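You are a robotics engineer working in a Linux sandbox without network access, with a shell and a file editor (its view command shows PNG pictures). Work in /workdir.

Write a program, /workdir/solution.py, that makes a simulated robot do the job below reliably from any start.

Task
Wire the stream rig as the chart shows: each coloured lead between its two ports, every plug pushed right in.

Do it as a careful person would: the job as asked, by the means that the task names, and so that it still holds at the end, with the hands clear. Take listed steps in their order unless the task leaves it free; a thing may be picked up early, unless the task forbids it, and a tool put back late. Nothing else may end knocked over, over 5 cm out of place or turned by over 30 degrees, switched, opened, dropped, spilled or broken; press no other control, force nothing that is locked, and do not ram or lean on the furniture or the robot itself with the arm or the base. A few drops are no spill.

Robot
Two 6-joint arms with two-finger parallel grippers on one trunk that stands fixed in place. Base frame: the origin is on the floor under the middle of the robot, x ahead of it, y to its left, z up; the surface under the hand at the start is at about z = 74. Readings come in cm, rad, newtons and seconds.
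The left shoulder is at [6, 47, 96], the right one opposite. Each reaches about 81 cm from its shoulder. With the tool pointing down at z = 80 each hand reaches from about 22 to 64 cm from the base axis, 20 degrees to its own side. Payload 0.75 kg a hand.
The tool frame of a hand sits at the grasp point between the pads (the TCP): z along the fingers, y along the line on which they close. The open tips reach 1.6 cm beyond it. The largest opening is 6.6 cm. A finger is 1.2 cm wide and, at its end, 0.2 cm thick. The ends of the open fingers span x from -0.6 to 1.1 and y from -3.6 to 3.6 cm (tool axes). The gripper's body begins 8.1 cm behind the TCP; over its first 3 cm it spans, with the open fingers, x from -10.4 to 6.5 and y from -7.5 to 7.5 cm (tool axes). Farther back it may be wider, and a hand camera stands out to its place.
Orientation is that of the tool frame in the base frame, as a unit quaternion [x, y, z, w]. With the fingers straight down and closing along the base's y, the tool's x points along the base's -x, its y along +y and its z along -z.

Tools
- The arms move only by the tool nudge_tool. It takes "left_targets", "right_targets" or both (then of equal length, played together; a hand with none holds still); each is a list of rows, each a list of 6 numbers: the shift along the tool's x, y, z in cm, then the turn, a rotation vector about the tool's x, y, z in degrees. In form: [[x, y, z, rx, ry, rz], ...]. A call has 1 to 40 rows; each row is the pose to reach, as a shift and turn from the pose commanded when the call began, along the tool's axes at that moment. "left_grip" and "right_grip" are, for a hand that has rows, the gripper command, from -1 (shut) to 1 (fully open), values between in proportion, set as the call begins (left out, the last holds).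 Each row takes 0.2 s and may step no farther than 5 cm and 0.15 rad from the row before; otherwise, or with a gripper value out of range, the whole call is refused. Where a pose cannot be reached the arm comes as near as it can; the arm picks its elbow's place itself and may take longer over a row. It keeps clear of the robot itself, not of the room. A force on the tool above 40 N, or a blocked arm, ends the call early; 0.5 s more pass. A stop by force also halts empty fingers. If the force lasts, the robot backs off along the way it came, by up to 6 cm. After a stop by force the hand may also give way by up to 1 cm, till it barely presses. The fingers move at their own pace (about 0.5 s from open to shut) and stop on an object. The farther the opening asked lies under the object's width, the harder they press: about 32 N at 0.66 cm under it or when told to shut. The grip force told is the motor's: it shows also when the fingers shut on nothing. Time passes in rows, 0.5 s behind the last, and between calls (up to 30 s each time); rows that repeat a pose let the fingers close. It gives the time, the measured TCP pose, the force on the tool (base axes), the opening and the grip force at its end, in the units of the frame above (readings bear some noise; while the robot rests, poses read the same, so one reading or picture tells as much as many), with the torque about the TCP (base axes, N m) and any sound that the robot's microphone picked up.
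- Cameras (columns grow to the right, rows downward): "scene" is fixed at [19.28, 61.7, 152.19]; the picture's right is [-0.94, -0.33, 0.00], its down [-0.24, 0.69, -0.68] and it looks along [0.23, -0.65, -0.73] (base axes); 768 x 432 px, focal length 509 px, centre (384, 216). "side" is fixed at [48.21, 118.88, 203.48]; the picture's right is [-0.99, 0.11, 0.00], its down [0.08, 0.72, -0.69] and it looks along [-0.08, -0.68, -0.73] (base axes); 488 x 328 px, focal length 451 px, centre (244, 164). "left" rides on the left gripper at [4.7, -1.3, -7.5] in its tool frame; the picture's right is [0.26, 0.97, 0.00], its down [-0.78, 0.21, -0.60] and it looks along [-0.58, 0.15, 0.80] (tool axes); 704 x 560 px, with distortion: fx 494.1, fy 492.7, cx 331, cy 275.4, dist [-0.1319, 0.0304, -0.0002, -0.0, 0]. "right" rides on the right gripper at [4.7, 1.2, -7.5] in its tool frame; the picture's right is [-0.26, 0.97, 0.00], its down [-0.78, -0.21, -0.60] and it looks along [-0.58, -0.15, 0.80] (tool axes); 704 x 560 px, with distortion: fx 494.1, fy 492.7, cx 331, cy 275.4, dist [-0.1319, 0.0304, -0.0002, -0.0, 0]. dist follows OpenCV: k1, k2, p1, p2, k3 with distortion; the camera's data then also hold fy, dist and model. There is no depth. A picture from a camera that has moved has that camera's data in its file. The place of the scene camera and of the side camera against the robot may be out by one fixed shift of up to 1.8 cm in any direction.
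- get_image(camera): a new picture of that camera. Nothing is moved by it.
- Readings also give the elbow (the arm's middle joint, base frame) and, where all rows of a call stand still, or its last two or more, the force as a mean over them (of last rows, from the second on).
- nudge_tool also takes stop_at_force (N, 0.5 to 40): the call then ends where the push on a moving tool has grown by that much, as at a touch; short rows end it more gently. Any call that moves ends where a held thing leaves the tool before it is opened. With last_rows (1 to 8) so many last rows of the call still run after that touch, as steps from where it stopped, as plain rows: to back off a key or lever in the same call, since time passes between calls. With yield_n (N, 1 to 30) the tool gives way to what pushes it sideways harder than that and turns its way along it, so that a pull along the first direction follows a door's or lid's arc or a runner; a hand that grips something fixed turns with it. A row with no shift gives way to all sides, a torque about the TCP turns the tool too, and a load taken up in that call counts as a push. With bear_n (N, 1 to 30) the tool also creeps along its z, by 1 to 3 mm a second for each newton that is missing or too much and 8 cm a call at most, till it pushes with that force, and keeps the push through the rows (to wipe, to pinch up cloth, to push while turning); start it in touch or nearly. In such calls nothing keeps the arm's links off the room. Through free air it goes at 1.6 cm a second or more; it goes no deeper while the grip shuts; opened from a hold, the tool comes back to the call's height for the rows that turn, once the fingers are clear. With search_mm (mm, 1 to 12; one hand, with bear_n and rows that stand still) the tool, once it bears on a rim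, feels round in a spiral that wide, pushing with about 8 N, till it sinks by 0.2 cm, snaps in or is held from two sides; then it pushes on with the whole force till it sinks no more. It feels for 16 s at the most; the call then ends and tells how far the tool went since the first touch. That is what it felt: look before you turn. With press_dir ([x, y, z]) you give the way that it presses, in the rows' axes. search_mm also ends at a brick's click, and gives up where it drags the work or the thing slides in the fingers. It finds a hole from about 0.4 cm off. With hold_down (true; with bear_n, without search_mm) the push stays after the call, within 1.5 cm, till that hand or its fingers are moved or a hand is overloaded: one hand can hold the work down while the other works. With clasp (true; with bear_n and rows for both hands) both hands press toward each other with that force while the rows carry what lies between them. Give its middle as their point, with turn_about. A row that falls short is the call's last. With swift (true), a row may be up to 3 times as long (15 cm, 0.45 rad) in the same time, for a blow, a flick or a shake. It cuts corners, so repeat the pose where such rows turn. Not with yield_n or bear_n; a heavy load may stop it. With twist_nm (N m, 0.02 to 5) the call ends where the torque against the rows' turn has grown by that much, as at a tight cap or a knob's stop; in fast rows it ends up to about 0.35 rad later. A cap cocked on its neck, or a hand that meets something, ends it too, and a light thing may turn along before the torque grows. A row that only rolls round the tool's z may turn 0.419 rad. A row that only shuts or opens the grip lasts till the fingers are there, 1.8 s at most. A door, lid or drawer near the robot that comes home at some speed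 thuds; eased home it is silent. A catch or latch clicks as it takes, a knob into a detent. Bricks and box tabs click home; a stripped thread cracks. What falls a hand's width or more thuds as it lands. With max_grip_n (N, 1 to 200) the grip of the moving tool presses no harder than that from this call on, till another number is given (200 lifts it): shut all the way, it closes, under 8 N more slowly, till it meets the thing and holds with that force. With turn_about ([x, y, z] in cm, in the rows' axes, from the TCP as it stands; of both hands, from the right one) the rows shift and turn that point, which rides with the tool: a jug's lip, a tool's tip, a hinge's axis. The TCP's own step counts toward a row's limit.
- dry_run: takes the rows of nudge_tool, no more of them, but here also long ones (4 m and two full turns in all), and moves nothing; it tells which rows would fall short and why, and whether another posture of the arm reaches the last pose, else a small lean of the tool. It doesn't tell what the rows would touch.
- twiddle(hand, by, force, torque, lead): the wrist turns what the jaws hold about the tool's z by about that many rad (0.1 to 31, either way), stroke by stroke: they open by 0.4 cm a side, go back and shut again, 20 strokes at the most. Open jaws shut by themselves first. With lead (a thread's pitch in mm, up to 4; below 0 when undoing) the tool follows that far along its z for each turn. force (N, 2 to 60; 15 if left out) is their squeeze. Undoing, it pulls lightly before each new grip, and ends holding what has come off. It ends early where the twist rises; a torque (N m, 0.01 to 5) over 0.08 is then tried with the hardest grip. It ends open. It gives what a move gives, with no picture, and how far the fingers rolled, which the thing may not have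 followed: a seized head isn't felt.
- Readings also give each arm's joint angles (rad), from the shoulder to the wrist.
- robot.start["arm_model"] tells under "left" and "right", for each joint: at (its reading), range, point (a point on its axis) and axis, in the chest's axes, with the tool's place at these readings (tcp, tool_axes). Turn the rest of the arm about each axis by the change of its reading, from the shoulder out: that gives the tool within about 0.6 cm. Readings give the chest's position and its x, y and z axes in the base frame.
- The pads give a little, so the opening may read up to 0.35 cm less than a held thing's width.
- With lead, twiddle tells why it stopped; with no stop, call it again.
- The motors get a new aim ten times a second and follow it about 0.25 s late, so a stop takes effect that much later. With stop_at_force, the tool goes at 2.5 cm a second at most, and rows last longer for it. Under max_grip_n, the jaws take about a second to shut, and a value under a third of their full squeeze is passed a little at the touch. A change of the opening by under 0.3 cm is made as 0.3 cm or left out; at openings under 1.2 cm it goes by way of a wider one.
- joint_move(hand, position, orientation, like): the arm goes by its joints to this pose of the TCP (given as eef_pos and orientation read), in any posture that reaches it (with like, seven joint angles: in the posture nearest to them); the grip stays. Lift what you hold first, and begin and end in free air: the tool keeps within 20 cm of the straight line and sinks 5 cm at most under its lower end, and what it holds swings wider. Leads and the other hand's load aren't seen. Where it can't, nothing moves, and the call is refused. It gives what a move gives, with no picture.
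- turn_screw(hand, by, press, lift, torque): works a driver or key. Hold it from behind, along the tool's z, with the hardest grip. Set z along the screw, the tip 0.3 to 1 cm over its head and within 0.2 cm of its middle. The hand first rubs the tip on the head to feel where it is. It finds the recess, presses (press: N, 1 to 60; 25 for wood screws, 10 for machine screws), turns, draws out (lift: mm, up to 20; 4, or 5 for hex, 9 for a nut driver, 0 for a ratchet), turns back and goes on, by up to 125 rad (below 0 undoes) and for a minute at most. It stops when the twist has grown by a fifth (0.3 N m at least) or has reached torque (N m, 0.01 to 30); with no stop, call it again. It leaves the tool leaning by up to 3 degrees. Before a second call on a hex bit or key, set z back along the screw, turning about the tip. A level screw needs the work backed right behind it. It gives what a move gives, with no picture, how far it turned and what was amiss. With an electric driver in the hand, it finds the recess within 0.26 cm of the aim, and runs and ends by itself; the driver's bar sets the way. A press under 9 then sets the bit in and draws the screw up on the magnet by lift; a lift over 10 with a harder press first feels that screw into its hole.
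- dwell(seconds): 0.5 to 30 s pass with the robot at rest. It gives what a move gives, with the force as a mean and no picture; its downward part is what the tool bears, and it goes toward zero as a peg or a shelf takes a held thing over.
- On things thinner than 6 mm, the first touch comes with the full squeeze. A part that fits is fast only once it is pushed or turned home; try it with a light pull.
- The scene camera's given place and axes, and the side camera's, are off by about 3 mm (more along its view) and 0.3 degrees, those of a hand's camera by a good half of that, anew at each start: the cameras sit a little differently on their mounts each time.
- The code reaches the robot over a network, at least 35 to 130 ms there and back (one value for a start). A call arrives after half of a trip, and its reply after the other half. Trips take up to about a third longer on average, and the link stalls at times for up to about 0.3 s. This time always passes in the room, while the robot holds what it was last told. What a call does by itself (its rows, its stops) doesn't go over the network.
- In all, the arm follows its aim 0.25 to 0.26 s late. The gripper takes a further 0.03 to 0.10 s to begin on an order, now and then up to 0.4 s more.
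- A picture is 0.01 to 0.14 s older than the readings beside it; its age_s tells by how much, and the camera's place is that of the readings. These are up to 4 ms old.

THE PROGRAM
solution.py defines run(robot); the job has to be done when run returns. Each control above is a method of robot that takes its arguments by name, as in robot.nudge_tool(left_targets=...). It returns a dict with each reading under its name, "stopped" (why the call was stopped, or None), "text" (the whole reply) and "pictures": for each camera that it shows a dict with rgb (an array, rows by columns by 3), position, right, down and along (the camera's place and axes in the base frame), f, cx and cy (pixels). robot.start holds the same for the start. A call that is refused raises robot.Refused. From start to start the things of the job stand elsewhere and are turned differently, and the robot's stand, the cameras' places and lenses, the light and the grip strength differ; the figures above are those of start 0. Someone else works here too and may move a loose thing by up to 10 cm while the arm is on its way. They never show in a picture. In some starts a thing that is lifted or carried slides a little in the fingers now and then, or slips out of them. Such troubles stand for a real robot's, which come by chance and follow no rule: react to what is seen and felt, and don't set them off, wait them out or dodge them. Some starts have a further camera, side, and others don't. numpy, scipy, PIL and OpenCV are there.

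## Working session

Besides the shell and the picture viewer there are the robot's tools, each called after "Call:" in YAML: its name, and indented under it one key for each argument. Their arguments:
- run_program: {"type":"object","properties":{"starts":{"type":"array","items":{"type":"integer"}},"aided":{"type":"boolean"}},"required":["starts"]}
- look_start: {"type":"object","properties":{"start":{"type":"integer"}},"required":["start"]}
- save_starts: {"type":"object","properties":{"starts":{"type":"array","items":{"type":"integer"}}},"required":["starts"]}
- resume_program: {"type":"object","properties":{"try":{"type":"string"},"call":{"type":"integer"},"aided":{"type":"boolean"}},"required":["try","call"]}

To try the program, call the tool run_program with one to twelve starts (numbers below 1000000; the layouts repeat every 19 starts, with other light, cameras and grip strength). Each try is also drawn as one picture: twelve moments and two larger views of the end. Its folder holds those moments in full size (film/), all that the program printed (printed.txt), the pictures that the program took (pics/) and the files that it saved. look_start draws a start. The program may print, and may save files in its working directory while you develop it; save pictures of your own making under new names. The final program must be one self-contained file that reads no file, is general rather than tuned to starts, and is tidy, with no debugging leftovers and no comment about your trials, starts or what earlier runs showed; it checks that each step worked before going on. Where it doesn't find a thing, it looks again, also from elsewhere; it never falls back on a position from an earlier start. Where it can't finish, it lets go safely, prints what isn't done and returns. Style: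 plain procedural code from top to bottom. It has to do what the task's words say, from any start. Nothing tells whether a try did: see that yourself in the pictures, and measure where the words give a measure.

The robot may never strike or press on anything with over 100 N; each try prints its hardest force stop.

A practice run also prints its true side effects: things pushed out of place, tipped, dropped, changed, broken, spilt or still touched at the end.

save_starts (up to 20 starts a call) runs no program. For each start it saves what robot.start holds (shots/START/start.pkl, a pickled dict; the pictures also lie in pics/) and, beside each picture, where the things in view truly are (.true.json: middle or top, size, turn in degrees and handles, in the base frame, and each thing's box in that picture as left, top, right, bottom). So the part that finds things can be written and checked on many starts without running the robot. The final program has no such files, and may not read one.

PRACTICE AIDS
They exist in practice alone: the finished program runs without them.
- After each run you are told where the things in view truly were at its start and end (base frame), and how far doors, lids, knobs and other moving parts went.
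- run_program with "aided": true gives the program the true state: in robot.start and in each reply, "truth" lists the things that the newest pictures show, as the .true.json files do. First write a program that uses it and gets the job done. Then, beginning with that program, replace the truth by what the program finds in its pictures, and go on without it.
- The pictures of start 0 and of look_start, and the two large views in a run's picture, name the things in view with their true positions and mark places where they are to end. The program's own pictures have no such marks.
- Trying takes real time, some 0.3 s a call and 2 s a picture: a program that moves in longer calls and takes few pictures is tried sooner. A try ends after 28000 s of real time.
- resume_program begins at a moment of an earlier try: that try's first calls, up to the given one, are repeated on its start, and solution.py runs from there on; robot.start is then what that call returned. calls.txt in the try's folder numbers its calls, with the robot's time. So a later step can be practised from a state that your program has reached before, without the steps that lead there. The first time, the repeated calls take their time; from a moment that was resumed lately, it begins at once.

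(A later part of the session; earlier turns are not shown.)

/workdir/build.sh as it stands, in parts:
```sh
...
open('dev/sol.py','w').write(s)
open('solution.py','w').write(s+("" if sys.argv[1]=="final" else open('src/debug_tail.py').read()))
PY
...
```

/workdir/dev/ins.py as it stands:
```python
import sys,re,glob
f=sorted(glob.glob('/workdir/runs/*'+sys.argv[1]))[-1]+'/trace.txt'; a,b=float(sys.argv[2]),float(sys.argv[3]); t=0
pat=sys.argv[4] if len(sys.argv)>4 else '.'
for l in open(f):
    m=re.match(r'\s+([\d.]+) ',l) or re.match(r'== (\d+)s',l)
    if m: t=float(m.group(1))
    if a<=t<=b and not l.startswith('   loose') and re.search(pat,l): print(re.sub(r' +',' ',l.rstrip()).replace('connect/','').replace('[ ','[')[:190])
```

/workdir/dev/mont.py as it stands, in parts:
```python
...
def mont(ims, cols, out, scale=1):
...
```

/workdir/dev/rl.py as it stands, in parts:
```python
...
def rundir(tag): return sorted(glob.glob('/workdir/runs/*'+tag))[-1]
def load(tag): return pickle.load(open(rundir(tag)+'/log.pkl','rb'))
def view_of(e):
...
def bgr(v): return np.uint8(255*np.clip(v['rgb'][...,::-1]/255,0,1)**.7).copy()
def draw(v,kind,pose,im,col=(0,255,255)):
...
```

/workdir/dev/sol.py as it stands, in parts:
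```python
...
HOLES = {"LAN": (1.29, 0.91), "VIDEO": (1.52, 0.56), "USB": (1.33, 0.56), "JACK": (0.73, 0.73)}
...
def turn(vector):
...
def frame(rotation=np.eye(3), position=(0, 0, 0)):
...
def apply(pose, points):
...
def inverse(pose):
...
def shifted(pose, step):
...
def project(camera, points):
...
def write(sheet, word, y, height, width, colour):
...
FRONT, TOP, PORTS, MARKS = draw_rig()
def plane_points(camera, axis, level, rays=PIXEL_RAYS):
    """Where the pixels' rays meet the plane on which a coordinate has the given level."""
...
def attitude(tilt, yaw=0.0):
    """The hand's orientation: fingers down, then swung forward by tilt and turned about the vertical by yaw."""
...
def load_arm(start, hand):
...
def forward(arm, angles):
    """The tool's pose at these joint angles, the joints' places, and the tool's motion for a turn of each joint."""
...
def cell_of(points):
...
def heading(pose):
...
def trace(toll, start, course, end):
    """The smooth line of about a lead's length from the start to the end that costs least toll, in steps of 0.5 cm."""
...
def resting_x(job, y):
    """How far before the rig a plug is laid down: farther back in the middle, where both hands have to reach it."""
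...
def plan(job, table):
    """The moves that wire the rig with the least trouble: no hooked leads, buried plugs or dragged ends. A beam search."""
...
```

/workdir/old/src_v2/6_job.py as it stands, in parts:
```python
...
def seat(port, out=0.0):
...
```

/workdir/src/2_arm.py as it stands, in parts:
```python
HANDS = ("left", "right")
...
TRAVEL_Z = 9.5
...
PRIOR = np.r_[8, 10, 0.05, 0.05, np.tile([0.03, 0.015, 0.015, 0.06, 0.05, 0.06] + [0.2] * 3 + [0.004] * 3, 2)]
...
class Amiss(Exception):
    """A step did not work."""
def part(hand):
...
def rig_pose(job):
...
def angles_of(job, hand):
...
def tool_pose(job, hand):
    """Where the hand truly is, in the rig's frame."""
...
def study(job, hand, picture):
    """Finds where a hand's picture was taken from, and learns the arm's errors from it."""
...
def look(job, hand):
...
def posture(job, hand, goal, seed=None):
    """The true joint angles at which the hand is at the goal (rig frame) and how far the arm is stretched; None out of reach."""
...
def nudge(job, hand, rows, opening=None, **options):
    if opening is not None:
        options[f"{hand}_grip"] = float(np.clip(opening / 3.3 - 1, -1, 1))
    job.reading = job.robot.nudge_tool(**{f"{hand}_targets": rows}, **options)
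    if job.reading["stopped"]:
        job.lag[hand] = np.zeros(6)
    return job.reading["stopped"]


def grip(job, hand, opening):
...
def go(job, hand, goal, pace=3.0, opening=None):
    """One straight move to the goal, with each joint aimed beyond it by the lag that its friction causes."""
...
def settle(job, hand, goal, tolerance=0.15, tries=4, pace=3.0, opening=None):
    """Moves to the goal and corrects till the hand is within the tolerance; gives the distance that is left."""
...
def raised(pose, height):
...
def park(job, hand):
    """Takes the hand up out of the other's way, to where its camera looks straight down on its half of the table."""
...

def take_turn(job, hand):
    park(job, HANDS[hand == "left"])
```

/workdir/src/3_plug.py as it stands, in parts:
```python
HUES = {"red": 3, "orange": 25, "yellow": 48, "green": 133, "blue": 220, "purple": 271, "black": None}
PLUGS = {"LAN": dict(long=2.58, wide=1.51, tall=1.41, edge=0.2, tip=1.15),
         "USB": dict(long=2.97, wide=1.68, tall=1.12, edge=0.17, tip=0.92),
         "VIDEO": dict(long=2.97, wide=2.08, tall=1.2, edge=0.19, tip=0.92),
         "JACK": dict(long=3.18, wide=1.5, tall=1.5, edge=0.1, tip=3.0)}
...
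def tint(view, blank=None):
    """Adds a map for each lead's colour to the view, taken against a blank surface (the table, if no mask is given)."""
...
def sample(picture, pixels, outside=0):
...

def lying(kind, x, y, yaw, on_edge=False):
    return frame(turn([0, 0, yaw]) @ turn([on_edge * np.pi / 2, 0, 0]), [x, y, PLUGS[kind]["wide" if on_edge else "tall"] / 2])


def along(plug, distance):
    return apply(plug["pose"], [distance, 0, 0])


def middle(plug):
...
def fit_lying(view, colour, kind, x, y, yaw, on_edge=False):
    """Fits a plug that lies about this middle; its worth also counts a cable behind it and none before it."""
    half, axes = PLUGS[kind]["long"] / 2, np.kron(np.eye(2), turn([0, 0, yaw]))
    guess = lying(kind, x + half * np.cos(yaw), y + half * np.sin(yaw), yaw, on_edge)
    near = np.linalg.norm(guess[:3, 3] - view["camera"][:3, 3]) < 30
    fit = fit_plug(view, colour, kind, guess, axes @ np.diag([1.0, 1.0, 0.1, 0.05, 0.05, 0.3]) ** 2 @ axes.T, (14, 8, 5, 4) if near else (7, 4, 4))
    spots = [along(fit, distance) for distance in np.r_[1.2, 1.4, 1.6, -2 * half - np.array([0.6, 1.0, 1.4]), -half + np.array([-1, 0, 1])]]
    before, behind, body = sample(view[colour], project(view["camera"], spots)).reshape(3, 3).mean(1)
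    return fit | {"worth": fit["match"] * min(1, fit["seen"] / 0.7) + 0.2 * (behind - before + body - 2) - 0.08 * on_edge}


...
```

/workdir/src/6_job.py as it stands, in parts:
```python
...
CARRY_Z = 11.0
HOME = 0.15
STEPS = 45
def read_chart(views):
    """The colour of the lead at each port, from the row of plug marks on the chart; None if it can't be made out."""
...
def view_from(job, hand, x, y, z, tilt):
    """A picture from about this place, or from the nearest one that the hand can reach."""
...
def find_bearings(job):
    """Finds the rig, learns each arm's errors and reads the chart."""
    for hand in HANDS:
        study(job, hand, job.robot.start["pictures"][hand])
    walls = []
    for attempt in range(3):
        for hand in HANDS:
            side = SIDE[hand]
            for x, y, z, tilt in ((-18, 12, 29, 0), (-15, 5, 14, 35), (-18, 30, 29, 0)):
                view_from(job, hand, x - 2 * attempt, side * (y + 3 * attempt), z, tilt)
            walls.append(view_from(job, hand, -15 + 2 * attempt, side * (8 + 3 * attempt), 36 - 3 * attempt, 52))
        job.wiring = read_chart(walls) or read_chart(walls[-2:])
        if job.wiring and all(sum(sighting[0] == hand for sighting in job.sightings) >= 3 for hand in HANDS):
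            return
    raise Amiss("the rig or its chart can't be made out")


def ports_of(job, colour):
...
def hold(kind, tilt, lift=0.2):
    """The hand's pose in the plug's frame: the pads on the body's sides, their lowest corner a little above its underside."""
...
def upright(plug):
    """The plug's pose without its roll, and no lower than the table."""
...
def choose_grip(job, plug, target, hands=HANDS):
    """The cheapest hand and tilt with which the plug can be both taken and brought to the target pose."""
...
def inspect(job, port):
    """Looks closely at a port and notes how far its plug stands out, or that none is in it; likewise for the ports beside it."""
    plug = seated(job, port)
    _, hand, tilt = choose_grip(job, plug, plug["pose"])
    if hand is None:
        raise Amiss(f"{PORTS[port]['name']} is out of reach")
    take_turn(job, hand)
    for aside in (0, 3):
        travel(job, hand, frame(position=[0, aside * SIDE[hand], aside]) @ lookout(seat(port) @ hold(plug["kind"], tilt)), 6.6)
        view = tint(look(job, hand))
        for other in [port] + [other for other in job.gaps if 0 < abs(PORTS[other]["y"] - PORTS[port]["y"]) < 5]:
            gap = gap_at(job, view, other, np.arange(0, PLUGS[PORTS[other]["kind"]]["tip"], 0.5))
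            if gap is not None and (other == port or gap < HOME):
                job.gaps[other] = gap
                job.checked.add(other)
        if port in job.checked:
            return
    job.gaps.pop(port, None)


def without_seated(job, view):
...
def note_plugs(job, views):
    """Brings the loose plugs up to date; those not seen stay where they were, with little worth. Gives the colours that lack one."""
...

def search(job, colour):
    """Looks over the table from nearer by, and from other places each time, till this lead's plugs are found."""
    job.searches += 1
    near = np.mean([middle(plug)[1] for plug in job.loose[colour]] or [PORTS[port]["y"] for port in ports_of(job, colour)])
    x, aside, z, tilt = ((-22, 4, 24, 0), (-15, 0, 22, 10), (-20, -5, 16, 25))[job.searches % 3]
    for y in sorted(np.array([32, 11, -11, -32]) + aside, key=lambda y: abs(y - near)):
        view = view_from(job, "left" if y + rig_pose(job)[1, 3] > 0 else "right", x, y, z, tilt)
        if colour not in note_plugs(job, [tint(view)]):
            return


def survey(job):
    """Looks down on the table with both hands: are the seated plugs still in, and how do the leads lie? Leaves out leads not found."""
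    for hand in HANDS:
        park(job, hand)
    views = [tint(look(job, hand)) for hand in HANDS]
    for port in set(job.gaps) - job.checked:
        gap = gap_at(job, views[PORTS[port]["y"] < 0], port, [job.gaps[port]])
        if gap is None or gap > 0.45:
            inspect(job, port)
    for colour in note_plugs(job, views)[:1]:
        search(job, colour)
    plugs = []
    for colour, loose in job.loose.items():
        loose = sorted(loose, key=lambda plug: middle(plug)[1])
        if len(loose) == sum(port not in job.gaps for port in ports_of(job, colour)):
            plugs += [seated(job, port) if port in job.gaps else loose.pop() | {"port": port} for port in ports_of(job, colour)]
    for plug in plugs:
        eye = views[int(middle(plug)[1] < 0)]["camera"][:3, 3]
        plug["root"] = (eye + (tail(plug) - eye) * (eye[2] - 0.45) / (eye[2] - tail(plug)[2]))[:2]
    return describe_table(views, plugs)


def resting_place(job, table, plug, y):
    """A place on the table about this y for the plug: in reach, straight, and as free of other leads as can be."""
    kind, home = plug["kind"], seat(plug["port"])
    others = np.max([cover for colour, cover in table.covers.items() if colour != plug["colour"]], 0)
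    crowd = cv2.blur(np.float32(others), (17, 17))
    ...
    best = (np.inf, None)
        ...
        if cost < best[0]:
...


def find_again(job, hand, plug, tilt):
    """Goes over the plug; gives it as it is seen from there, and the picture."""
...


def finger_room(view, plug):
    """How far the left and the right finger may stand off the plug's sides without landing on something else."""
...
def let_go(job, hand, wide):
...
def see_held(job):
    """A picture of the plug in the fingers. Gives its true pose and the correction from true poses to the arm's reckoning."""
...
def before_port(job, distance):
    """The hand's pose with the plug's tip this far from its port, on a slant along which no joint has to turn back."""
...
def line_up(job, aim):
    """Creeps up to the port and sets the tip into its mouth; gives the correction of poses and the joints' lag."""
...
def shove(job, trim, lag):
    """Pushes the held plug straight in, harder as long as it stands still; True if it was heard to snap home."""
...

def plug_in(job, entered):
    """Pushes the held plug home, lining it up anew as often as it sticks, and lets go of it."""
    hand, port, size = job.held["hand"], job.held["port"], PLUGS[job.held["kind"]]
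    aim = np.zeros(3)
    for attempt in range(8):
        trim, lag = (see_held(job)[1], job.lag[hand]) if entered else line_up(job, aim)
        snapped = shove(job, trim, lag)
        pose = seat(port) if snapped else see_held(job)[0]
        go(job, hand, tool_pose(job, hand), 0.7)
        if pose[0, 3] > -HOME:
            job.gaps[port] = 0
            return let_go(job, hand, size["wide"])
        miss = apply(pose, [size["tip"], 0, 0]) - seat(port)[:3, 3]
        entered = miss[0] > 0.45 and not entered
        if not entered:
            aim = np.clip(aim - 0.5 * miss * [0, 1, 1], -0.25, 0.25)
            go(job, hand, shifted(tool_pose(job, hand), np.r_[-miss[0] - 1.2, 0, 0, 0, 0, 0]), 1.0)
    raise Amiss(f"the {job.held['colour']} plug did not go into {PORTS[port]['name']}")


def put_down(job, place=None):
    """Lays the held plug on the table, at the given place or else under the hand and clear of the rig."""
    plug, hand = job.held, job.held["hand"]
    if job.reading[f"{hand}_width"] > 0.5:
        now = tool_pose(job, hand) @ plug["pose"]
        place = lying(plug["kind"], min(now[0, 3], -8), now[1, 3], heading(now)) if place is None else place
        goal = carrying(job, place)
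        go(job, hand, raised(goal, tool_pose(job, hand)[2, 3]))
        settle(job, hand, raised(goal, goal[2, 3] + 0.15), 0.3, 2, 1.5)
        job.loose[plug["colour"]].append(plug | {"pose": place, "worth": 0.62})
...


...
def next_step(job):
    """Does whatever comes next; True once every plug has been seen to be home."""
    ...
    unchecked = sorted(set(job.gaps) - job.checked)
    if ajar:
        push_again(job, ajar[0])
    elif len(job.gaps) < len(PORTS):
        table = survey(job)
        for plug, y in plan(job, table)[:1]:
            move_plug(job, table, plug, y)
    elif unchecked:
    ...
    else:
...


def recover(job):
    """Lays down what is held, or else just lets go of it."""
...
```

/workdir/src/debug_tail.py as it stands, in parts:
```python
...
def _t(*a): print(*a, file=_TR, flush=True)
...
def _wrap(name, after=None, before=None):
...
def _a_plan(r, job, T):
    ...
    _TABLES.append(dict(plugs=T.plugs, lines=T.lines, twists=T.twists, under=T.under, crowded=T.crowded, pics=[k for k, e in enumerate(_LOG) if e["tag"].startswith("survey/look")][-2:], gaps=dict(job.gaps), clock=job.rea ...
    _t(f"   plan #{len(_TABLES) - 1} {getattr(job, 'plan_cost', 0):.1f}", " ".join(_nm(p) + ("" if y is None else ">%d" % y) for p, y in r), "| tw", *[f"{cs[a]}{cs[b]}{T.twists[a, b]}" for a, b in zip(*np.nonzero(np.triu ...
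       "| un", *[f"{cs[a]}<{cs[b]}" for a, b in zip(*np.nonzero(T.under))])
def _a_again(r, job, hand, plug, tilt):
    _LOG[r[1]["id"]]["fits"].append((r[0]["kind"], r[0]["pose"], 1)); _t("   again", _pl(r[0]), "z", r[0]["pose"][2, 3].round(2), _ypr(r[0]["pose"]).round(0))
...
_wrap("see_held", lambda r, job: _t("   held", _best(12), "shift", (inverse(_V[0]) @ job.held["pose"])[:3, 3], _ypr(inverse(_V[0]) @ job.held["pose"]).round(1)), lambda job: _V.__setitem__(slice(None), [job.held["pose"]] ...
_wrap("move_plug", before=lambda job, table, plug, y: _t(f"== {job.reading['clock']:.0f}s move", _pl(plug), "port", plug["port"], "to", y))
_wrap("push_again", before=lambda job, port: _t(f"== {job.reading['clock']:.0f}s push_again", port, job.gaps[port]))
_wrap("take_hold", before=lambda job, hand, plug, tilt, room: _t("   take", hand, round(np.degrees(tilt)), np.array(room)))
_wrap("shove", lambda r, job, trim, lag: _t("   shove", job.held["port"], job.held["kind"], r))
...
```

View /workdir/start0/pics/000_scene.png

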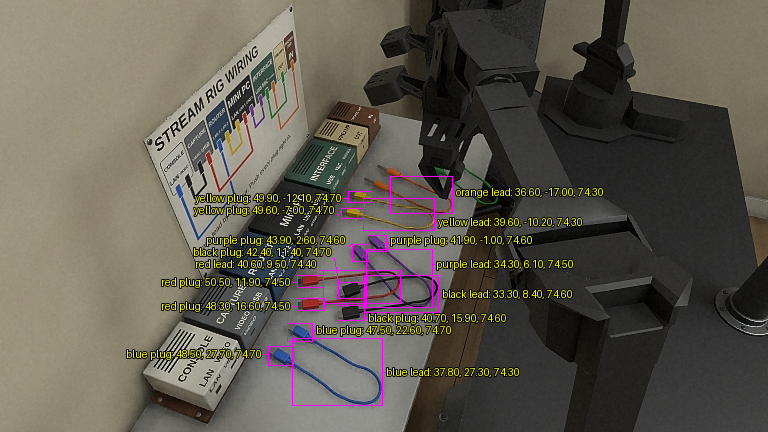

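```bash
cd /workdir/dev; cat sm.py; python3 ins.py 019_start13 535 625 | cut -c1-210 | grep -v "loose\|pic " | head -70
```

```text
import sys,re,glob
for tag in sys.argv[1:]:
    f=sorted(glob.glob('/workdir/runs/*'+tag))[-1]+'/trace.txt'; print('####',tag); out=[]; pic=''; tw=''
    for l in open(f):
        l=l.strip()
        if l.startswith('plan'): tw='#'+l.split('#')[1].split()[0]+' '+l.split('| tw')[1].split('|')[0].strip()
        elif l.startswith('=='): out.append(re.sub(r' port \d+| move| to None','',l[3:]).replace(' to ','>')+' '+tw)
        elif not out: continue
        elif l.startswith('take'): out[-1]+=' '+l.split()[1][0]+l.split()[2]
        elif l.startswith('pic'): pic=l.split()[1]
        elif l.startswith('shove'): out[-1]+=' +' if l.endswith('True') else ' -'
        elif l.startswith('!!'): out[-1]+=f' [{pic}:'+re.sub(r'^the \w+ (plug|hand) ','',l[9:])[:34]+']'
        elif l.startswith('gap near') and (l.split()[4]=='None' or float(l.split()[4])>.15): out[-1]+=f' gap{l.split()[3]}={l.split()[4]}'
        elif l.startswith('gap far'): out[-1]+=f' far{l.split()[3]}'
        elif 'lacking' in l and not l.endswith('[]'): out[-1]+=' lack'+l.split('lacking')[1].replace("'",'').strip()
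    for o in out: print(o[:230])
 535.6 r plug_in/shove/press [-2.23 -10.67 5.28] [-0. -0. 15.] F [-18. -7. 6.] w 1.57 | tip [0.55 0.01 -0.04] [-0.6 0.6 -0.5]
 537.0 r plug_in/shove/press [-2.17 -10.68 5.24] [-0. -1. 15.] F [-24. -10. 5.] w 1.57 | tip [0.6 0.02 -0.08] [-0.3 0.7 -0.6]
 538.3 r plug_in/shove/press [-1.8 -10.71 5.23] [0. -0. 15.] F [-22. -5. 1.] w 1.57 heard: snap | tip [0.99 0.01 -0.07] [-0. 0.2 -0.4]
 shove 9 USB True
 539.9 r move_plug/plug_in/go [-1.79 -10.73 5.26] [0. -0. 15.] F [-8. -5. -0.] w 1.57 | tip [0.99 -0.02 -0.05] [-0.2 0.4 -0.4]
 541.7 r plug_in/let_go/grip [-1.8 -10.73 5.27] [0. -0. 15.] F [-2. -2. -0.] w 2.77 | tip [0.98 -0.01 -0.03] [-0.1 0.4 -0.3]
 542.8 r plug_in/let_go/go [-2.23 -10.6 8.12] [0. -0. 15.] F [6. 5. -3.] w 2.77
 543.8 r inspect/travel/go [-4.6 -10.66 11.93] [0. -0. 15.] F [7. 5. -3.] w 6.57
 gap near purple 9 0.02 at [-0.02 -10.79 4.04] ypr [-0.2 0. -0.3] match 1.00 seen 1.00
 547.4 r park/travel/go [-11.3 -19.43 37.37] [-78. 9. -36.] F [1. 1. -3.] w 6.57
 plan #19 7.1 Kl Rr>14 Yl>10 Yl Pl Rr Br>27 Bl Br Gl | tw PY-1 | un O<G R<K
== 547s move Kl(-18.5,12.0,-114;0.96) port 1 to None
!! AMISS the left hand can't reach [-17.2 14.8 8.4]
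 plan #20 7.4 Kl>29 Rr>14 Yl>10 Kl Yl Pl Rr Br>27 Bl Br Gl | tw PY-1 | un O<G R<K
== 547s move Kl(-18.5,12.0,-114;0.96) port 1 to 29.0
!! AMISS the left hand can't reach [-17.5 14.2 8.6]
 plan #21 7.9 Kl>29 Rr>14 Yl>10 Kl Pl Yl Rr Br>27 Bl Br Gl | tw PY-1 | un O<G R<K
== 547s move Kl(-18.5,12.0,-114;0.97) port 1 to 29.0
!! AMISS the left hand can't reach [-17.5 14.2 8.6]
 plan #22 8.3 Kl Yl>9 Pl Rr>14 Yl Rr Br>27 Bl Br Gl | tw PY-1 | un O<G R<K
== 547s move Kl(-18.5,12.0,-114;0.96) port 1 to None
!! AMISS the left hand can't reach [-17.2 14.8 8.4]
 plan #23 8.4 Kl>29 Yl>9 Pl Kl Rr>14 Yl Rr Br>27 Bl Br Gl | tw PY-1 | un O<G R<K
== 547s move Kl(-18.5,12.0,-114;0.96) port 1 to 29.0
!! AMISS the left hand can't reach [-17.5 14.2 8.6]
 plan #24 8.9 Kl>29 Kl Yl>9 Pl Rr>14 Yl Rr Br>27 Bl Br Gl | tw PY-1 | un O<G R<K
== 547s move Kl(-18.5,12.0,-114;0.96) port 1 to 29.0
!! AMISS the left hand can't reach [-17.5 14.2 8.6]
 plan #25 9.4 Kl>29 Yl>9 Pl Kl Rr>14 Yl Rr Br>27 Bl Br Gl | tw PY-1 | un O<G R<K
== 547s move Kl(-18.5,12.0,-114;0.97) port 1 to 29.0
!! AMISS the left hand can't reach [-17.5 14.2 8.6]
 plan #26 9.5 Gl Kl Yl>9 Pl Rr>14 Yl Br>27 Bl Rr Br | tw PY-1 | un O<G R<K
== 547s move Gl(-4.6,-20.7,20;0.94) port 10 to None
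 572.4 r find_again/travel/go [-7.11 -21.11 8.5 ] [20. 0. 10.] F [2. -0. 3.] w 6.57
 again Gl(-4.5,-20.7,20;0.99) z 0.75 [20. -0. -0.]
 take right 10 [0.3 0.7]
 574.3 r take_hold/settle/go [-4.78 -20.91 3.98] [21. -0. 10.] F [-10. -4. 9.] w 2.48
 575.2 r take_hold/settle/go [-4.66 -20.83 3.87] [20. 0. 11.] F [-7. -1. 10.] w 2.48
 576.1 r take_hold/settle/go [-4.31 -20.7 3. ] [20. -0. 11.] F [-19. -7. 28.] w 2.5
 577.1 r take_hold/settle/go [-4.32 -21.01 1.61] [20. 0. 11.] F [-7. -1. 22.] w 2.5
 578.0 r move_plug/take_hold/grip [-4.41 -20.73 1.65] [20. 0. 11.] F [-8. -1. 22.] w 1.36
 579.8 r move_plug/go [-5.02 -21.49 9.25] [19. 0. 8.] F [-1. 0. -9.] w 1.34 | tip [-0.8 -4.82 4.14] [19.2 2.1 0. ]
 581.0 r move_plug/go [-7.23 -17.55 10.55] [-3. -1. 10.] F [3. -9. -16.] w 1.34 | tip [-2.73 -2.6 5.62] [-3. -0.2 -1.4]
 582.5 r plug_in/line_up/go [-6.87 -15.16 6.13] [-1. 0. 11.] F [-3. -17. 2.] w 1.34 | tip [-2.36 -0.05 1.23] [-1.1 -0.6 0. ]
 583.9 r line_up/creep/press [-6.45 -15.01 5.18] [0. -0. 10.] F [-5. -17. 4.] w 1.34 | tip [-1.95 0.2 0.25] [0.2 -0.2 -0.1]
 584.8 r line_up/creep/press [-5.93 -14.98 5.04] [0. 0. 10.] F [-7. -18. 5.] w 1.34 | tip [-1.42 0.23 0.1 ] [0.1 -0.1 0. ]
 held at [-4.22 -15.06 2.84] ypr [0.6 29.8 0.4] match 1.00 seen 0.38 shift [0.28 -0.12 -1.28] [0.5 29.9 0.4]
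 586.9 r line_up/creep/press [-5.93 -14.88 5.1 ] [-2. 1. 41.] F [-2. -11. 2.] w 1.34 | tip [-0.3 0.01 0.08] [-1.9 -0.3 1. ]
 587.9 r line_up/creep/press [-6.03 -14.89 4.93] [-2. 0. 40.] F [-7. -15. 4.] w 1.34 | tip [-0.39 0.04 -0.09] [-1.4 -0.2 0.5]
 588.8 r line_up/creep/press [-5.75 -14.9 4.81] [-1. 0. 40.] F [-10. -17. 5.] w 1.34 | tip [-0.12 0.1 -0.24] [-0.6 0. 0.2]
 590.0 r plug_in/shove/press [-5.3 -14.92 4.85] [-1. 0. 40.] F [-12. -18. 4.] w 1.34 | tip [0.33 0.03 -0.23] [-1. 0.2 0.3]
 590.8 r plug_in/shove/press [-5.13 -14.98 4.87] [-1. 0. 40.] F [-13. -19. 5.] w 1.34 | tip [0.5 -0.01 -0.2 ] [-0.9 0.2 0.3]
 591.9 r plug_in/shove/press [-4.73 -14.99 4.92] [-1. 0. 40.] F [-14. -16. 4.] w 1.32 | tip [0.9 -0.02 -0.15] [-1. 0.2 0.3]
 592.7 r plug_in/shove/press [-4.39 -14.98 4.88] [-1. 0. 40.] F [-14. -18. 4.] w 1.34 | tip [1.24 -0.01 -0.18] [-1. 0.1 0.3]
 593.4 r plug_in/shove/press [-4.23 -15.03 4.85] [-1. 0. 40.] F [-15. -18. 4.] w 1.34 | tip [1.4 -0.05 -0.22] [-0.8 0.3 0.2]
 594.6 r plug_in/shove/press [-4.12 -15.02 4.84] [-1. 0. 40.] F [-19. -19. 5.] w 1.34 | tip [1.5 -0.04 -0.24] [-0.8 0.3 0.2]
 595.7 r plug_in/shove/press [-3.42 -15.02 4.94] [-1. 0. 40.] F [-19. -14. 2.] w 1.36 | tip [2.21 -0.04 -0.09] [-0.9 -0.2 0.4]
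 596.8 r plug_in/shove/press [-3.29 -15.03 4.88] [-1. -0. 40.] F [-27. -22. 10.] w 1.36 | tip [2.35 -0.02 -0.15] [-0.5 -0.2 -0. ]
 598.0 r plug_in/shove/press [-3.19 -15.03 4.86] [-1. -0. 40.] F [-32. -19. 11.] w 1.36 | tip [2.44 -0.02 -0.2 ] [-0.5 0.1 -0.3]
 598.5 r plug_in/shove/press [-3.21 -15.07 4.86] [-1. -0. 40.] F [-6. -3. 7.] w 1.36 stopped in row 1 (right hand): the force on the tool passed its limit at 40 N (t | tip [2.42 -0.08 -0.2 ]
 602.2 r plug_in/shove/press [-3.11 -15.14 4.83] [0. -1. 40.] F [-6. -3. 8.] w 1.36 stopped in row 15 (right hand): the force on the tool passed its limit at 40 N ( | tip [2.52 -0.04 -0.26] 
 shove 10 JACK False
 held at [-0.77 -15.24 3.84] ypr [0.5 -2.4 -0.9] match 0.94 seen 0.46 shift [-0.17 0.01 0.08] [-0.4 -2.9 0. ]
 603.2 r move_plug/plug_in/go [-3.12 -15.14 4.84] [0. -1. 40.] F [-2. -0. 5.] w 1.36 | tip [2.33 -0.04 -0.02] [0.4 -2.5 -1. ]
 held at [-0.74 -15.25 3.85] ypr [0.3 -2.7 -0.9] match 0.97 seen 0.44 shift [0.02 -0.01 -0. ] [-0.2 -0.3 0. ]
 605.1 r plug_in/shove/press [-3.05 -15.16 4.84] [1. -1. 37.] F [-14. -6. 8.] w 1.34 | tip [2.38 -0.06 -0.3 ] [0.5 0.3 -1.2]
 606.3 r plug_in/shove/press [-3.03 -15.15 4.83] [1. -1. 36.] F [-20. -6. 8.] w 1.36 | tip [2.4 -0.05 -0.33] [0.3 0.5 -0.8]
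 607.4 r plug_in/shove/press [-3.02 -15.14 4.83] [1. -1. 36.] F [-25. -6. 6.] w 1.36 | tip [2.4 -0.04 -0.34] [0.3 0.6 -0.8]
 608.6 r plug_in/shove/press [-2.84 -15.19 4.87] [1. -1. 37.] F [-19. -3. -1.] w 1.36 | tip [2.59 -0.06 -0.26] [0.7 0.3 -1. ]
 609.7 r plug_in/shove/press [-2.63 -15.19 4.96] [1. -1. 37.] F [-24. -5. -0.] w 1.36 | tip [2.8 -0.04 -0.18] [0.8 0.3 -0.7]
```

```bash
cd /workdir; cp src/6_job.py old/6_job_v2.py; python3 - <<'EOF'
import re
p='src/6_job.py'; s=open(p).read()
def swap(name, new):
    global s
    m=re.search(r'^def '+name+r'\(.*?(?=^def |\Z)', s, re.S|re.M)
    s=s[:m.start()]+new.strip('\n')+'\n\n\n'+s[m.end():]
swap('search','''
def search(job, colour):
    """Looks for this lead's plugs: in its ports, then over the table from nearer by, and from other places each time."""
    job.searches += 1
    for port in set(ports_of(job, colour)) - set(job.gaps):
        if colour in note_plugs(job, [inspect(job, port)]):
            continue
        return
    near = np.mean([middle(plug)[1] for plug in job.loose[colour]] or [PORTS[port]["y"] for port in ports_of(job, colour)])
    x, aside, z, tilt = ((-22, 4, 24, 0), (-15, 0, 22, 10), (-20, -5, 16, 25))[job.searches % 3]
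    for y in sorted(np.array([32, 11, -11, -32]) + aside, key=lambda y: abs(y - near)):
        view = view_from(job, "left" if y + rig_pose(job)[1, 3] > 0 else "right", x, y, z, tilt)
        if colour not in note_plugs(job, [tint(view)]):
            return
'''.replace('''        if colour in note_plugs(job, [inspect(job, port)]):
            continue
        return
''','''        if colour not in note_plugs(job, [inspect(job, port)]):
            return
'''))
s=s.replace('''        if port in job.checked:
            return
    job.gaps.pop(port, None)
''','''        if port in job.checked:
            return view
    job.gaps.pop(port, None)
    return view
''')
s=s.replace('''    take_turn(job, hand)
    for aside in (0, 3):
''','''    take_turn(job, hand)
    job.checked.discard(port)
    for aside in (0, 3):
''')
s=s.replace('''    for colour in note_plugs(job, views)[:1]:
        search(job, colour)
''','''    lacking = note_plugs(job, views)
    if lacking:
        search(job, lacking[job.searches // 3 % len(lacking)])
''')
swap('resting_place','''
def crowding(table, colour):
    """How much of the table round each cell is taken by the other leads."""
    return cv2.blur(np.float32(np.max([cover for other, cover in table.covers.items() if other != colour], 0)), (17, 17))


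def resting_place(job, table, plug, place):
    """A pose for the plug near this place (x, y, yaw) on the table: in reach, and as free of other leads as can be."""
    steps = np.array([(x, y, -share * place[2]) for x in (0, -1.5, 1.5, -3, -5) for y in (0, -1, 1, -2, 2) for share in (0, 0.4, 0.8)])
    costs = 3 * crowding(table, plug["colour"])[cell_of(place + steps)] + abs(steps) @ [0.08, 0.12, 0.8]
    best = (np.inf, None)
    for k in np.argsort(costs)[:50]:
        there = plug | {"pose": lying(plug["kind"], *place + steps[k])}
        if costs[k] < best[0]:
            cost = costs[k] + 0.3 * choose_grip(job, plug, there["pose"])[0] + 0.1 * min(choose_grip(job, there, seat(plug["port"]))[0], 20)
            best = min(best, (cost, there["pose"]), key=lambda option: option[0])
    return best[1]
''')
swap('take_hold','''
def overlay(view, plug):
    """If other leads lie over the plug: where shut fingers get in under them (else None), and how far to draw it back before lifting it."""
    size, bore = PLUGS[plug["kind"]], HOLES[plug["kind"]][0] / 2
    ahead, across = np.meshgrid(np.arange(-4, 6, 0.1), np.arange(-4, 4.01, 0.1), indexing="ij")
    points = apply(upright(plug), np.dstack([ahead - size["long"] / 2, across, np.full(ahead.shape, size["tall"] / 2 + 0.2)]))
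    others = np.max([view[colour] for colour in HUES if colour != plug["colour"]], 0) * (plane_points(view["camera"], 2, 0)[..., 0] < -0.7)
    taken = (sample(others, project(view["camera"], points)) > 0.5) & ((ahead < size["long"] / 2 - 0.5) | (abs(across) > bore + 0.2))
    taken = cv2.erode(np.uint8(taken), np.ones((2, 2), np.uint8))
    end, over = size["long"] / 2 + size["tip"], (taken > 0) & (abs(across) < size["wide"] / 2 + 0.3)
    distance = np.hypot(1.3 * ahead, across) + 9 * cv2.dilate(taken, np.ones((17, 11), np.uint8))
    entry = np.array([ahead.flat[distance.argmin()], across.flat[distance.argmin()], 0]) if (over & (abs(ahead) < 0.9)).sum() > 10 else None
    over &= (ahead > -0.9) & (ahead < end)
    crossed = min((over & (across > 0.1)).sum(), (over & (across < -0.1)).sum()) > 3
    return entry, end + 0.7 - max(0, ahead[over].min()) if crossed else 0


def take_hold(job, hand, plug, tilt, room, entry=None, lift=0.2):
    """Grips the plug by the sides of its body; with an entry, the fingers come down there shut and part what lies on the plug."""
    colour, size = plug["colour"], PLUGS[plug["kind"]]
    grasp = upright(plug) @ frame(position=[0, (room[0] - room[1]) / 2, 0]) @ hold(plug["kind"], tilt, lift)
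    if entry is None:
        settle(job, hand, raised(grasp, grasp[2, 3] + 2.0), 0.2, opening=size["wide"] + sum(room))
    else:
        above = raised(grasp, grasp[2, 3] + size["tall"] + 0.15 - lift)
        beside = frame(position=upright(plug)[:3, :3] @ entry) @ above
        go(job, hand, raised(beside, beside[2, 3] + 3.5), opening=0)
        for pose in (beside, above):
            settle(job, hand, pose, 0.15, 2, 1.2)
        grip(job, hand, size["wide"] + sum(room))
    left = settle(job, hand, grasp, 0.2, 2, 1.2)
    if left > 0.6 or not -0.3 < grip(job, hand, 0) - size["wide"] < 0.1:
        let_go(job, hand, size["wide"])
        raise Amiss(f"the {colour} plug was not gripped properly")
    held = inverse(tool_pose(job, hand)) @ upright(plug)
    job.held = plug | {"hand": hand, "pose": frame(attitude(np.arctan2(held[2, 0], -held[0, 0])).T, held[:3, 3] * [1, 0, 1])}
''')
swap('plug_in','''
def plug_in(job, entered):
    """Pushes the held plug home, lining it up anew as often as it sticks, and lets go of it."""
    hand, port, size = job.held["hand"], job.held["port"], PLUGS[job.held["kind"]]
    aim, jams = np.zeros(3), 0
    for _ in range(8):
        trim, lag = (see_held(job)[1], job.lag[hand]) if entered else line_up(job, aim)
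        snapped = shove(job, trim, lag)
        pose = seat(port) if snapped else see_held(job)[0]
        go(job, hand, tool_pose(job, hand), 0.7)
        if pose[0, 3] > -HOME:
            job.gaps[port] = 0
            return let_go(job, hand, size["wide"])
        miss = apply(pose, [size["tip"], 0, 0]) - seat(port)[:3, 3]
        jams += miss[0] > 0.45
        entered = miss[0] > 0.45 and not entered
        if not entered:
            aim = np.clip(aim - 0.5 * miss * [0, 1, 1], -0.25, 0.25)
            go(job, hand, shifted(tool_pose(job, hand), np.r_[-miss[0] - 1.2, 0, 0, 0, 0, 0]), 1.0)
            if jams > 3 or jams > 1 and miss[0] > size["tip"] - 0.6:
                break
    raise Amiss(f"the {job.held['colour']} plug did not go into {PORTS[port]['name']}")
''')
s=s.replace('''lying(plug["kind"], min(now[0, 3], -8), now[1, 3], heading(now))''','''lying(plug["kind"], min(now[0, 3] - 1.5, -9), now[1, 3], heading(now))''')
s=s.replace('''        go(job, hand, raised(goal, tool_pose(job, hand)[2, 3]))
''','''        swing(job, hand, raised(goal, tool_pose(job, hand)[2, 3]))
''')
swap('move_plug','''
def tug(job, table, plug):
    """Pinches the cable behind a plug that can't be taken as it lies, and draws the plug straight and into the open by it."""
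    line = table.lines[plug["colour"]][0][2:-2][::1 if plug["port"] == ports_of(job, plug["colour"])[0] else -1]
    crowd, shift, best = crowding(table, plug["colour"]), -6 if middle(plug)[0] > -14 else 4, (np.inf, None, None, None, None)
    for k in range(10, 70, 5):
        (x, y), course = line[k], np.arctan2(*(line[k - 3] - line[k + 3])[::-1])
        for yaw in (course, course + np.pi):
            start, end = lying("JACK", x, y, yaw), lying("JACK", max(x + shift, -24), y, yaw - np.clip(course, -1, 1))
            cost, hand, tilt = choose_grip(job, {"kind": "JACK", "pose": start}, end)
            best = min(best, (cost + 10 * crowd[cell_of(line[k])] + k / 20, hand, tilt, start, end), key=lambda option: option[0])
    _, hand, tilt, start, end = best
    if hand is None:
        raise Amiss(f"the {plug['colour']} lead is out of reach")
    take_turn(job, hand)
    job.checked.clear()
    travel(job, hand, start @ hold("JACK", tilt, 2.0), 1.8)
    settle(job, hand, start @ hold("JACK", tilt, 0.1), 0.2, 2, 1.2)
    if 0.2 < grip(job, hand, 0) < 0.8:
        go(job, hand, end @ hold("JACK", tilt, 0.6), 1.0)
    let_go(job, hand, 0.7)


def move_plug(job, table, plug, place):
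    """Takes a loose plug to its port or to the given place on the table; one that is hard to take is first laid better."""
    colour, port = plug["colour"], plug["port"]
    awkward, y = job.misses[port] % 3, middle(plug)[1]
    if place is None and (awkward or choose_grip(job, plug, seat(port))[1] is None):
        y += np.clip(PORTS[port]["y"] - y, -3, 3)
        place = np.array([resting_x(job, y), y, 0.5 * heading(plug["pose"])])
    target = seat(port) if place is None else resting_place(job, table, plug, place)
    if target is None or awkward == 2 or abs(plug["pose"][2, 2]) < 0.5 and not awkward:
        job.misses[port] += 1
        return tug(job, table, plug)
    plug, view = find_again(job, plug, *choose_grip(job, plug, target)[1:])
    job.misses[port] += 1
    _, hand, tilt = choose_grip(job, plug, target, [view["hand"]])
    if hand is None:
        raise Amiss(f"the {colour} plug is out of reach")
    entry, back = overlay(view, plug)
    job.checked.clear()
    take_hold(job, hand, plug, tilt, finger_room(view, plug), entry, 0.6 if awkward else 0.2)
    job.misses[port] = 0
    job.loose[colour] = [other for other in job.loose[colour] if np.linalg.norm(middle(other) - middle(plug)) > 1]
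    if back:
        go(job, hand, frame(position=upright(plug)[:3, :3] @ [-back, 0, 0.1]) @ tool_pose(job, hand), 1.5)
    go(job, hand, raised(tool_pose(job, hand), CARRY_Z), 2.0)
    if place is not None:
        job.shifts[port] += 1
        return put_down(job, target)
    swing(job, hand, raised(before_port(job, 4), CARRY_Z))
    plug_in(job, False)
    inspect(job, port)
''')
s=s.replace('def find_again(job, hand, plug, tilt):','def find_again(job, plug, hand, tilt):')
s=s.replace('''        for plug, y in plan(job, table)[:1]:
            move_plug(job, table, plug, y)''','''        for plug, place in plan(job, table)[:1]:
            move_plug(job, table, plug, place)''')
swap('run','''
def withdraw(job):
    """Takes both hands up and clear of the work."""
    for hand in HANDS:
        try:
            park(job, hand)
        except Amiss as trouble:
            print(f"The {hand} hand could not be parked: {trouble}.")


def run(robot):
    job = SimpleNamespace(robot=robot, reading=robot.start, arms={hand: load_arm(robot.start, hand) for hand in HANDS},
                          lag={hand: np.zeros(6) for hand in HANDS}, errors=np.zeros(28), doubt=np.diag(PRIOR ** 2), sightings=[],
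                          wiring=None, gaps={}, checked=set(), loose={}, blanks=[], held=None, misses=Counter(), shifts=Counter(), searches=0)
    done, last_trouble = False, None
    for _ in range(STEPS):
        try:
            done = next_step(job)
        except Amiss as trouble:
            last_trouble = trouble
            recover(job)
        if done:
            break
    withdraw(job)
    if done:
        print("Every plug was seen to be home in its port.")
    else:
        print("Not done:", ", ".join(port["name"] for k, port in enumerate(PORTS) if job.gaps.get(k, 1) > HOME) or "the last check",
              f"(last trouble: {last_trouble}).")
''')
s=s.replace('''    if ajar:
        push_again''','''    if job.wiring is None:
        find_bearings(job)
    elif ajar:
        push_again''')
s=s.replace('''        job.wiring = read_chart(walls) or read_chart(walls[-2:])
        if job.wiring and all(sum(sighting[0] == hand for sighting in job.sightings) >= 3 for hand in HANDS):
            return
''','''        wiring = read_chart(walls) or read_chart(walls[-2:])
        if wiring and all(sum(sighting[0] == hand for sighting in job.sightings) >= 3 for hand in HANDS):
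            job.wiring = wiring
            return
''')
s=s.replace('''    for hand in HANDS:
        study(job, hand, job.robot.start["pictures"][hand])
''','''    for hand in HANDS:
        look(job, hand)
''')
open(p,'w').write(s.rstrip('\n')+'\n')

p='src/3_plug.py'; s=open(p).read()
swap('lying','''
def lying(kind, x, y, yaw, on_edge=False):
    """The pose of a plug that lies on the table with its middle at this place."""
    size = PLUGS[kind]
    centre = frame(turn([0, 0, yaw]) @ turn([on_edge * np.pi / 2, 0, 0]), [x, y, size["wide" if on_edge else "tall"] / 2])
    return centre @ frame(position=[size["long"] / 2, 0, 0])
''')
s=s.replace("guess = lying(kind, x + half * np.cos(yaw), y + half * np.sin(yaw), yaw, on_edge)","guess = lying(kind, x, y, yaw, on_edge)")
open(p,'w').write(s.rstrip('\n')+'\n')

p='src/2_arm.py'; s=open(p).read()
swap('travel','''
def swing(job, hand, goal, pace=3.0, opening=None):
    """A move through free air; a wide turn goes by way of the posture that lies halfway."""
    here, there = tool_pose(job, hand), posture(job, hand, goal)[0]
    if there is not None:
        now = angles_of(job, hand) + job.errors[part(hand)][:6]
        if abs(there - now).max() > 1.8:
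            halfway = inverse(rig_pose(job)) @ forward(job.arms[hand], (now + there) / 2)[0]
            go(job, hand, frame(halfway[:3, :3], (here + goal)[:3, 3] / 2 + [-2, 0, 2]), pace, opening)
    go(job, hand, goal, pace, opening)


def travel(job, hand, goal, opening=None):
    """Takes the empty hand over the leads to the goal."""
    here = tool_pose(job, hand)
    if here[2, 3] < TRAVEL_Z - 1.5:
        go(job, hand, raised(here, TRAVEL_Z))
    if goal[2, 3] < TRAVEL_Z - 1.5:
        swing(job, hand, raised(goal, TRAVEL_Z), 4.0, opening)
    swing(job, hand, goal, 4.0, opening)
''')
s=s.replace('''    job.reading = job.robot.nudge_tool(**{f"{hand}_targets": rows}, **options)
''','''    try:
        job.reading = job.robot.nudge_tool(**{f"{hand}_targets": rows}, **options)
    except job.robot.Refused as refusal:
        raise Amiss(str(refusal))
''')
open(p,'w').write(s.rstrip('\n')+'\n')

p='src/debug_tail.py'; s=open(p).read()
s=s.replace('">%d" % y)','">%d" % y[1])').replace('def _a_again(r, job, hand, plug, tilt)','def _a_again(r, job, plug, hand, tilt)')
s=s.replace('"to", y))','"to", None if y is None else "%d,%d,%d" % (y[0], y[1], y[2] * 57.3)))')
s=s.replace('''before=lambda job, hand, plug, tilt, room: _t("   take", hand, round(np.degrees(tilt)), np.array(room)))''','''before=lambda job, hand, plug, tilt, room, entry=None, lift=0.2: _t("   take", hand, round(np.degrees(tilt)), np.array(room), lift))
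_wrap("overlay", lambda r, view, plug: (r[0] is not None or r[1]) and _t("   overlay", view["id"], r[0] is not None and "%.1f,%.1f" % tuple(r[0][:2]), "%.1f" % r[1]))
_wrap("tug", before=lambda job, table, plug: _t("   tug"))
_wrap("put_down", before=lambda job, place=None: _t("   put", None if place is None else "%.1f,%.1f,%d" % (*middle(job.held | {"pose": place})[:2], heading(place) * 57.3)))''')
open(p,'w').write(s)
p='dev/sm.py'; s=open(p).read()
s=s.replace("        elif l.startswith('pic')","        elif l.startswith('overlay'): out[-1]+=' ov'+l[7:].replace(' False','')\n        elif l=='tug': out[-1]+=' TUG'\n        elif l.startswith('pic')")
open(p,'w').write(s)
EOF
./build.sh dbg; grep -n "lying(" src/*.py | cut -c1-150; cat dev/rl.py | head -30; ls dev
```

```text
src/3_plug.py:119:def lying(kind, x, y, yaw, on_edge=False):
src/3_plug.py:138:def fit_lying(view, colour, kind, x, y, yaw, on_edge=False):
src/3_plug.py:141:    guess = lying(kind, x, y, yaw, on_edge)
src/3_plug.py:177:                fits.append(fit_lying(view, colour, kind, x[spot], y[spot], yaw + flip, on_edge))
src/6_job.py:217:        there = plug | {"pose": lying(plug["kind"], *place + steps[k])}
src/6_job.py:230:    fits = find_plugs(view, colour, plug["kind"]) + [fit_lying(view, colour, plug["kind"], *spot[:2], heading(plug["pose"]))]
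src/6_job.py:385:        place = lying(plug["kind"], min(now[0, 3] - 1.5, -9), now[1, 3], heading(now)) if place is None else place
src/6_job.py:400:            start, end = lying("JACK", x, y, yaw), lying("JACK", max(x + shift, -24), y, yaw - np.clip(course, -1, 1))
import sys,pickle,glob; sys.path.insert(0,'/workdir/dev')
from sol import *
from mont import mont
np.set_printoptions(precision=2,suppress=True,linewidth=200)
def rundir(tag): return sorted(glob.glob('/workdir/runs/*'+tag))[-1]
def load(tag): return pickle.load(open(rundir(tag)+'/log.pkl','rb'))
def view_of(e):
    pic=dict(e['pic'],rgb=cv2.imdecode(e['png'],1)); v=develop(pic,e['hand'],e['width']); v['camera']=e['camera']; return v
def bgr(v): return np.uint8(255*np.clip(v['rgb'][...,::-1]/255,0,1)**.7).copy()
def draw(v,kind,pose,im,col=(0,255,255)):
    pts,n=outline(PARTS[kind],inverse(pose)@v['camera'])
    for p in project(v['camera'],apply(pose,pts)): cv2.circle(im,tuple(np.int32(np.clip(p,-999,1999)*16)),14,col,-1,cv2.LINE_AA,4)
    return im
def ypr(p): return np.degrees(Rotation.from_matrix(p[:3,:3]).as_euler('ZYX'))
if __name__=='__main__':
    L=load(sys.argv[1]); cols=int(sys.argv[2]); sc=float(sys.argv[3]); crop=sys.argv[4]; ims=[]
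    for k in sys.argv[5:]:
        e=L[int(k)]; v=view_of(e); im=bgr(v)
        for kind,pose,m in e['fits']: draw(v,kind,pose,im)
        if crop!='-':
            a,b,c,d=map(int,crop.split(',')); im=im[b:d,a:c].copy()
        cv2.putText(im,k+' '+e['tag'].replace('/look/study','').split('/')[-1],(3,int(16/sc)),0,.5/sc,(0,255,255),max(1,int(1/sc+.4))); ims.append(im)
    mont(ims,cols,'/workdir/view/a.png',sc)
__pycache__
a1.py
a2.py
a3.py
arm.py
ba0.pkl
cache_0.pkl
cache_1.pkl
cache_10.pkl
cache_11.pkl
cache_12.pkl
cache_13.pkl
cache_14.pkl
cache_15.pkl
cache_16.pkl
cache_17.pkl
cache_18.pkl
cache_2.pkl
cache_3.pkl
cache_4.pkl
cache_5.pkl
cache_6.pkl
cache_7.pkl
cache_8.pkl
cache_9.pkl
cal4.pkl
cal8.pkl
core.py
dbg.py
exp1.py
exp2.py
exp3.py
fing.py
ins.py
jobs.pkl
letters.pkl
lib.py
m_003_start0.pkl
meas.py
mont.py
p_003_start0.pkl
plug.py
rl.py
sfm.py
sfm2.py
show.py
sm.py
sol.py
startviews.pkl
t_blk.py
t_cal.py
t_chart.py
t_col.py
t_cov.py
t_fit.py
t_fr.py
t_fr2.py
t_ik.py
t_lay.py
t_loc.py
t_ov.py
t_ov2.py
t_pl.py
t_plan.py
t_shape.py
t_tab.py
t_tip.py
t_top.py
t_x.py
tb.py
tex0.png
tex1.png
tex2.png
top.py
words.py
words2.py
```

```bash
cd /workdir/dev; cat > t_ovl.py <<'EOF'
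from rl import *
ims=[]; n=0
for tag in sys.argv[1:]:
    L=load(tag); tr=open(rundir(tag)+'/trace.txt').read().split('\n'); last=None; seen=[]
    for i,l in enumerate(tr):
        if l.strip().startswith('pic'): last=int(l.split()[1])
        if l.strip().startswith('again'):
            e=L[last]; kind,pose,_=e['fits'][-1]; c={'K':'black','R':'red','O':'orange','Y':'yellow','G':'green','B':'blue','P':'purple'}[l.split()[1][0]]
            if any(np.linalg.norm(pose[:3,3]-q)<0.5 for q in seen): continue
            seen.append(pose[:3,3])
            v=tint(view_of(e)); plug=dict(colour=c,kind=kind,pose=pose); r=overlay(v,plug); n+=1
            if r[0] is not None or r[1]:
                im=bgr(v); draw(v,kind,pose,im); p=np.int32(project(v['camera'],middle(plug)))
                if r[0] is not None:
                    q=apply(upright(plug),r[0]+[-PLUGS[kind]['long']/2,0,PLUGS[kind]['tall']/2+.2]); cv2.circle(im,tuple(np.int32(project(v['camera'],q))),5,(255,0,255),-1)
                im=cv2.getRectSubPix(im,(260,280),(float(p[0]),float(p[1]-20)))
                cv2.putText(im,f"{tag[-2:]}:{last} {c} b{r[1]:.1f}",(3,14),0,.5,(0,255,255),1); ims.append(im)
print(n,len(ims)); mont(ims,6,'/workdir/view/a.png',0.9)
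EOF
python3 t_ovl.py 019_start1 019_start7 019_start13 019_start15
```

```text
104 22
```

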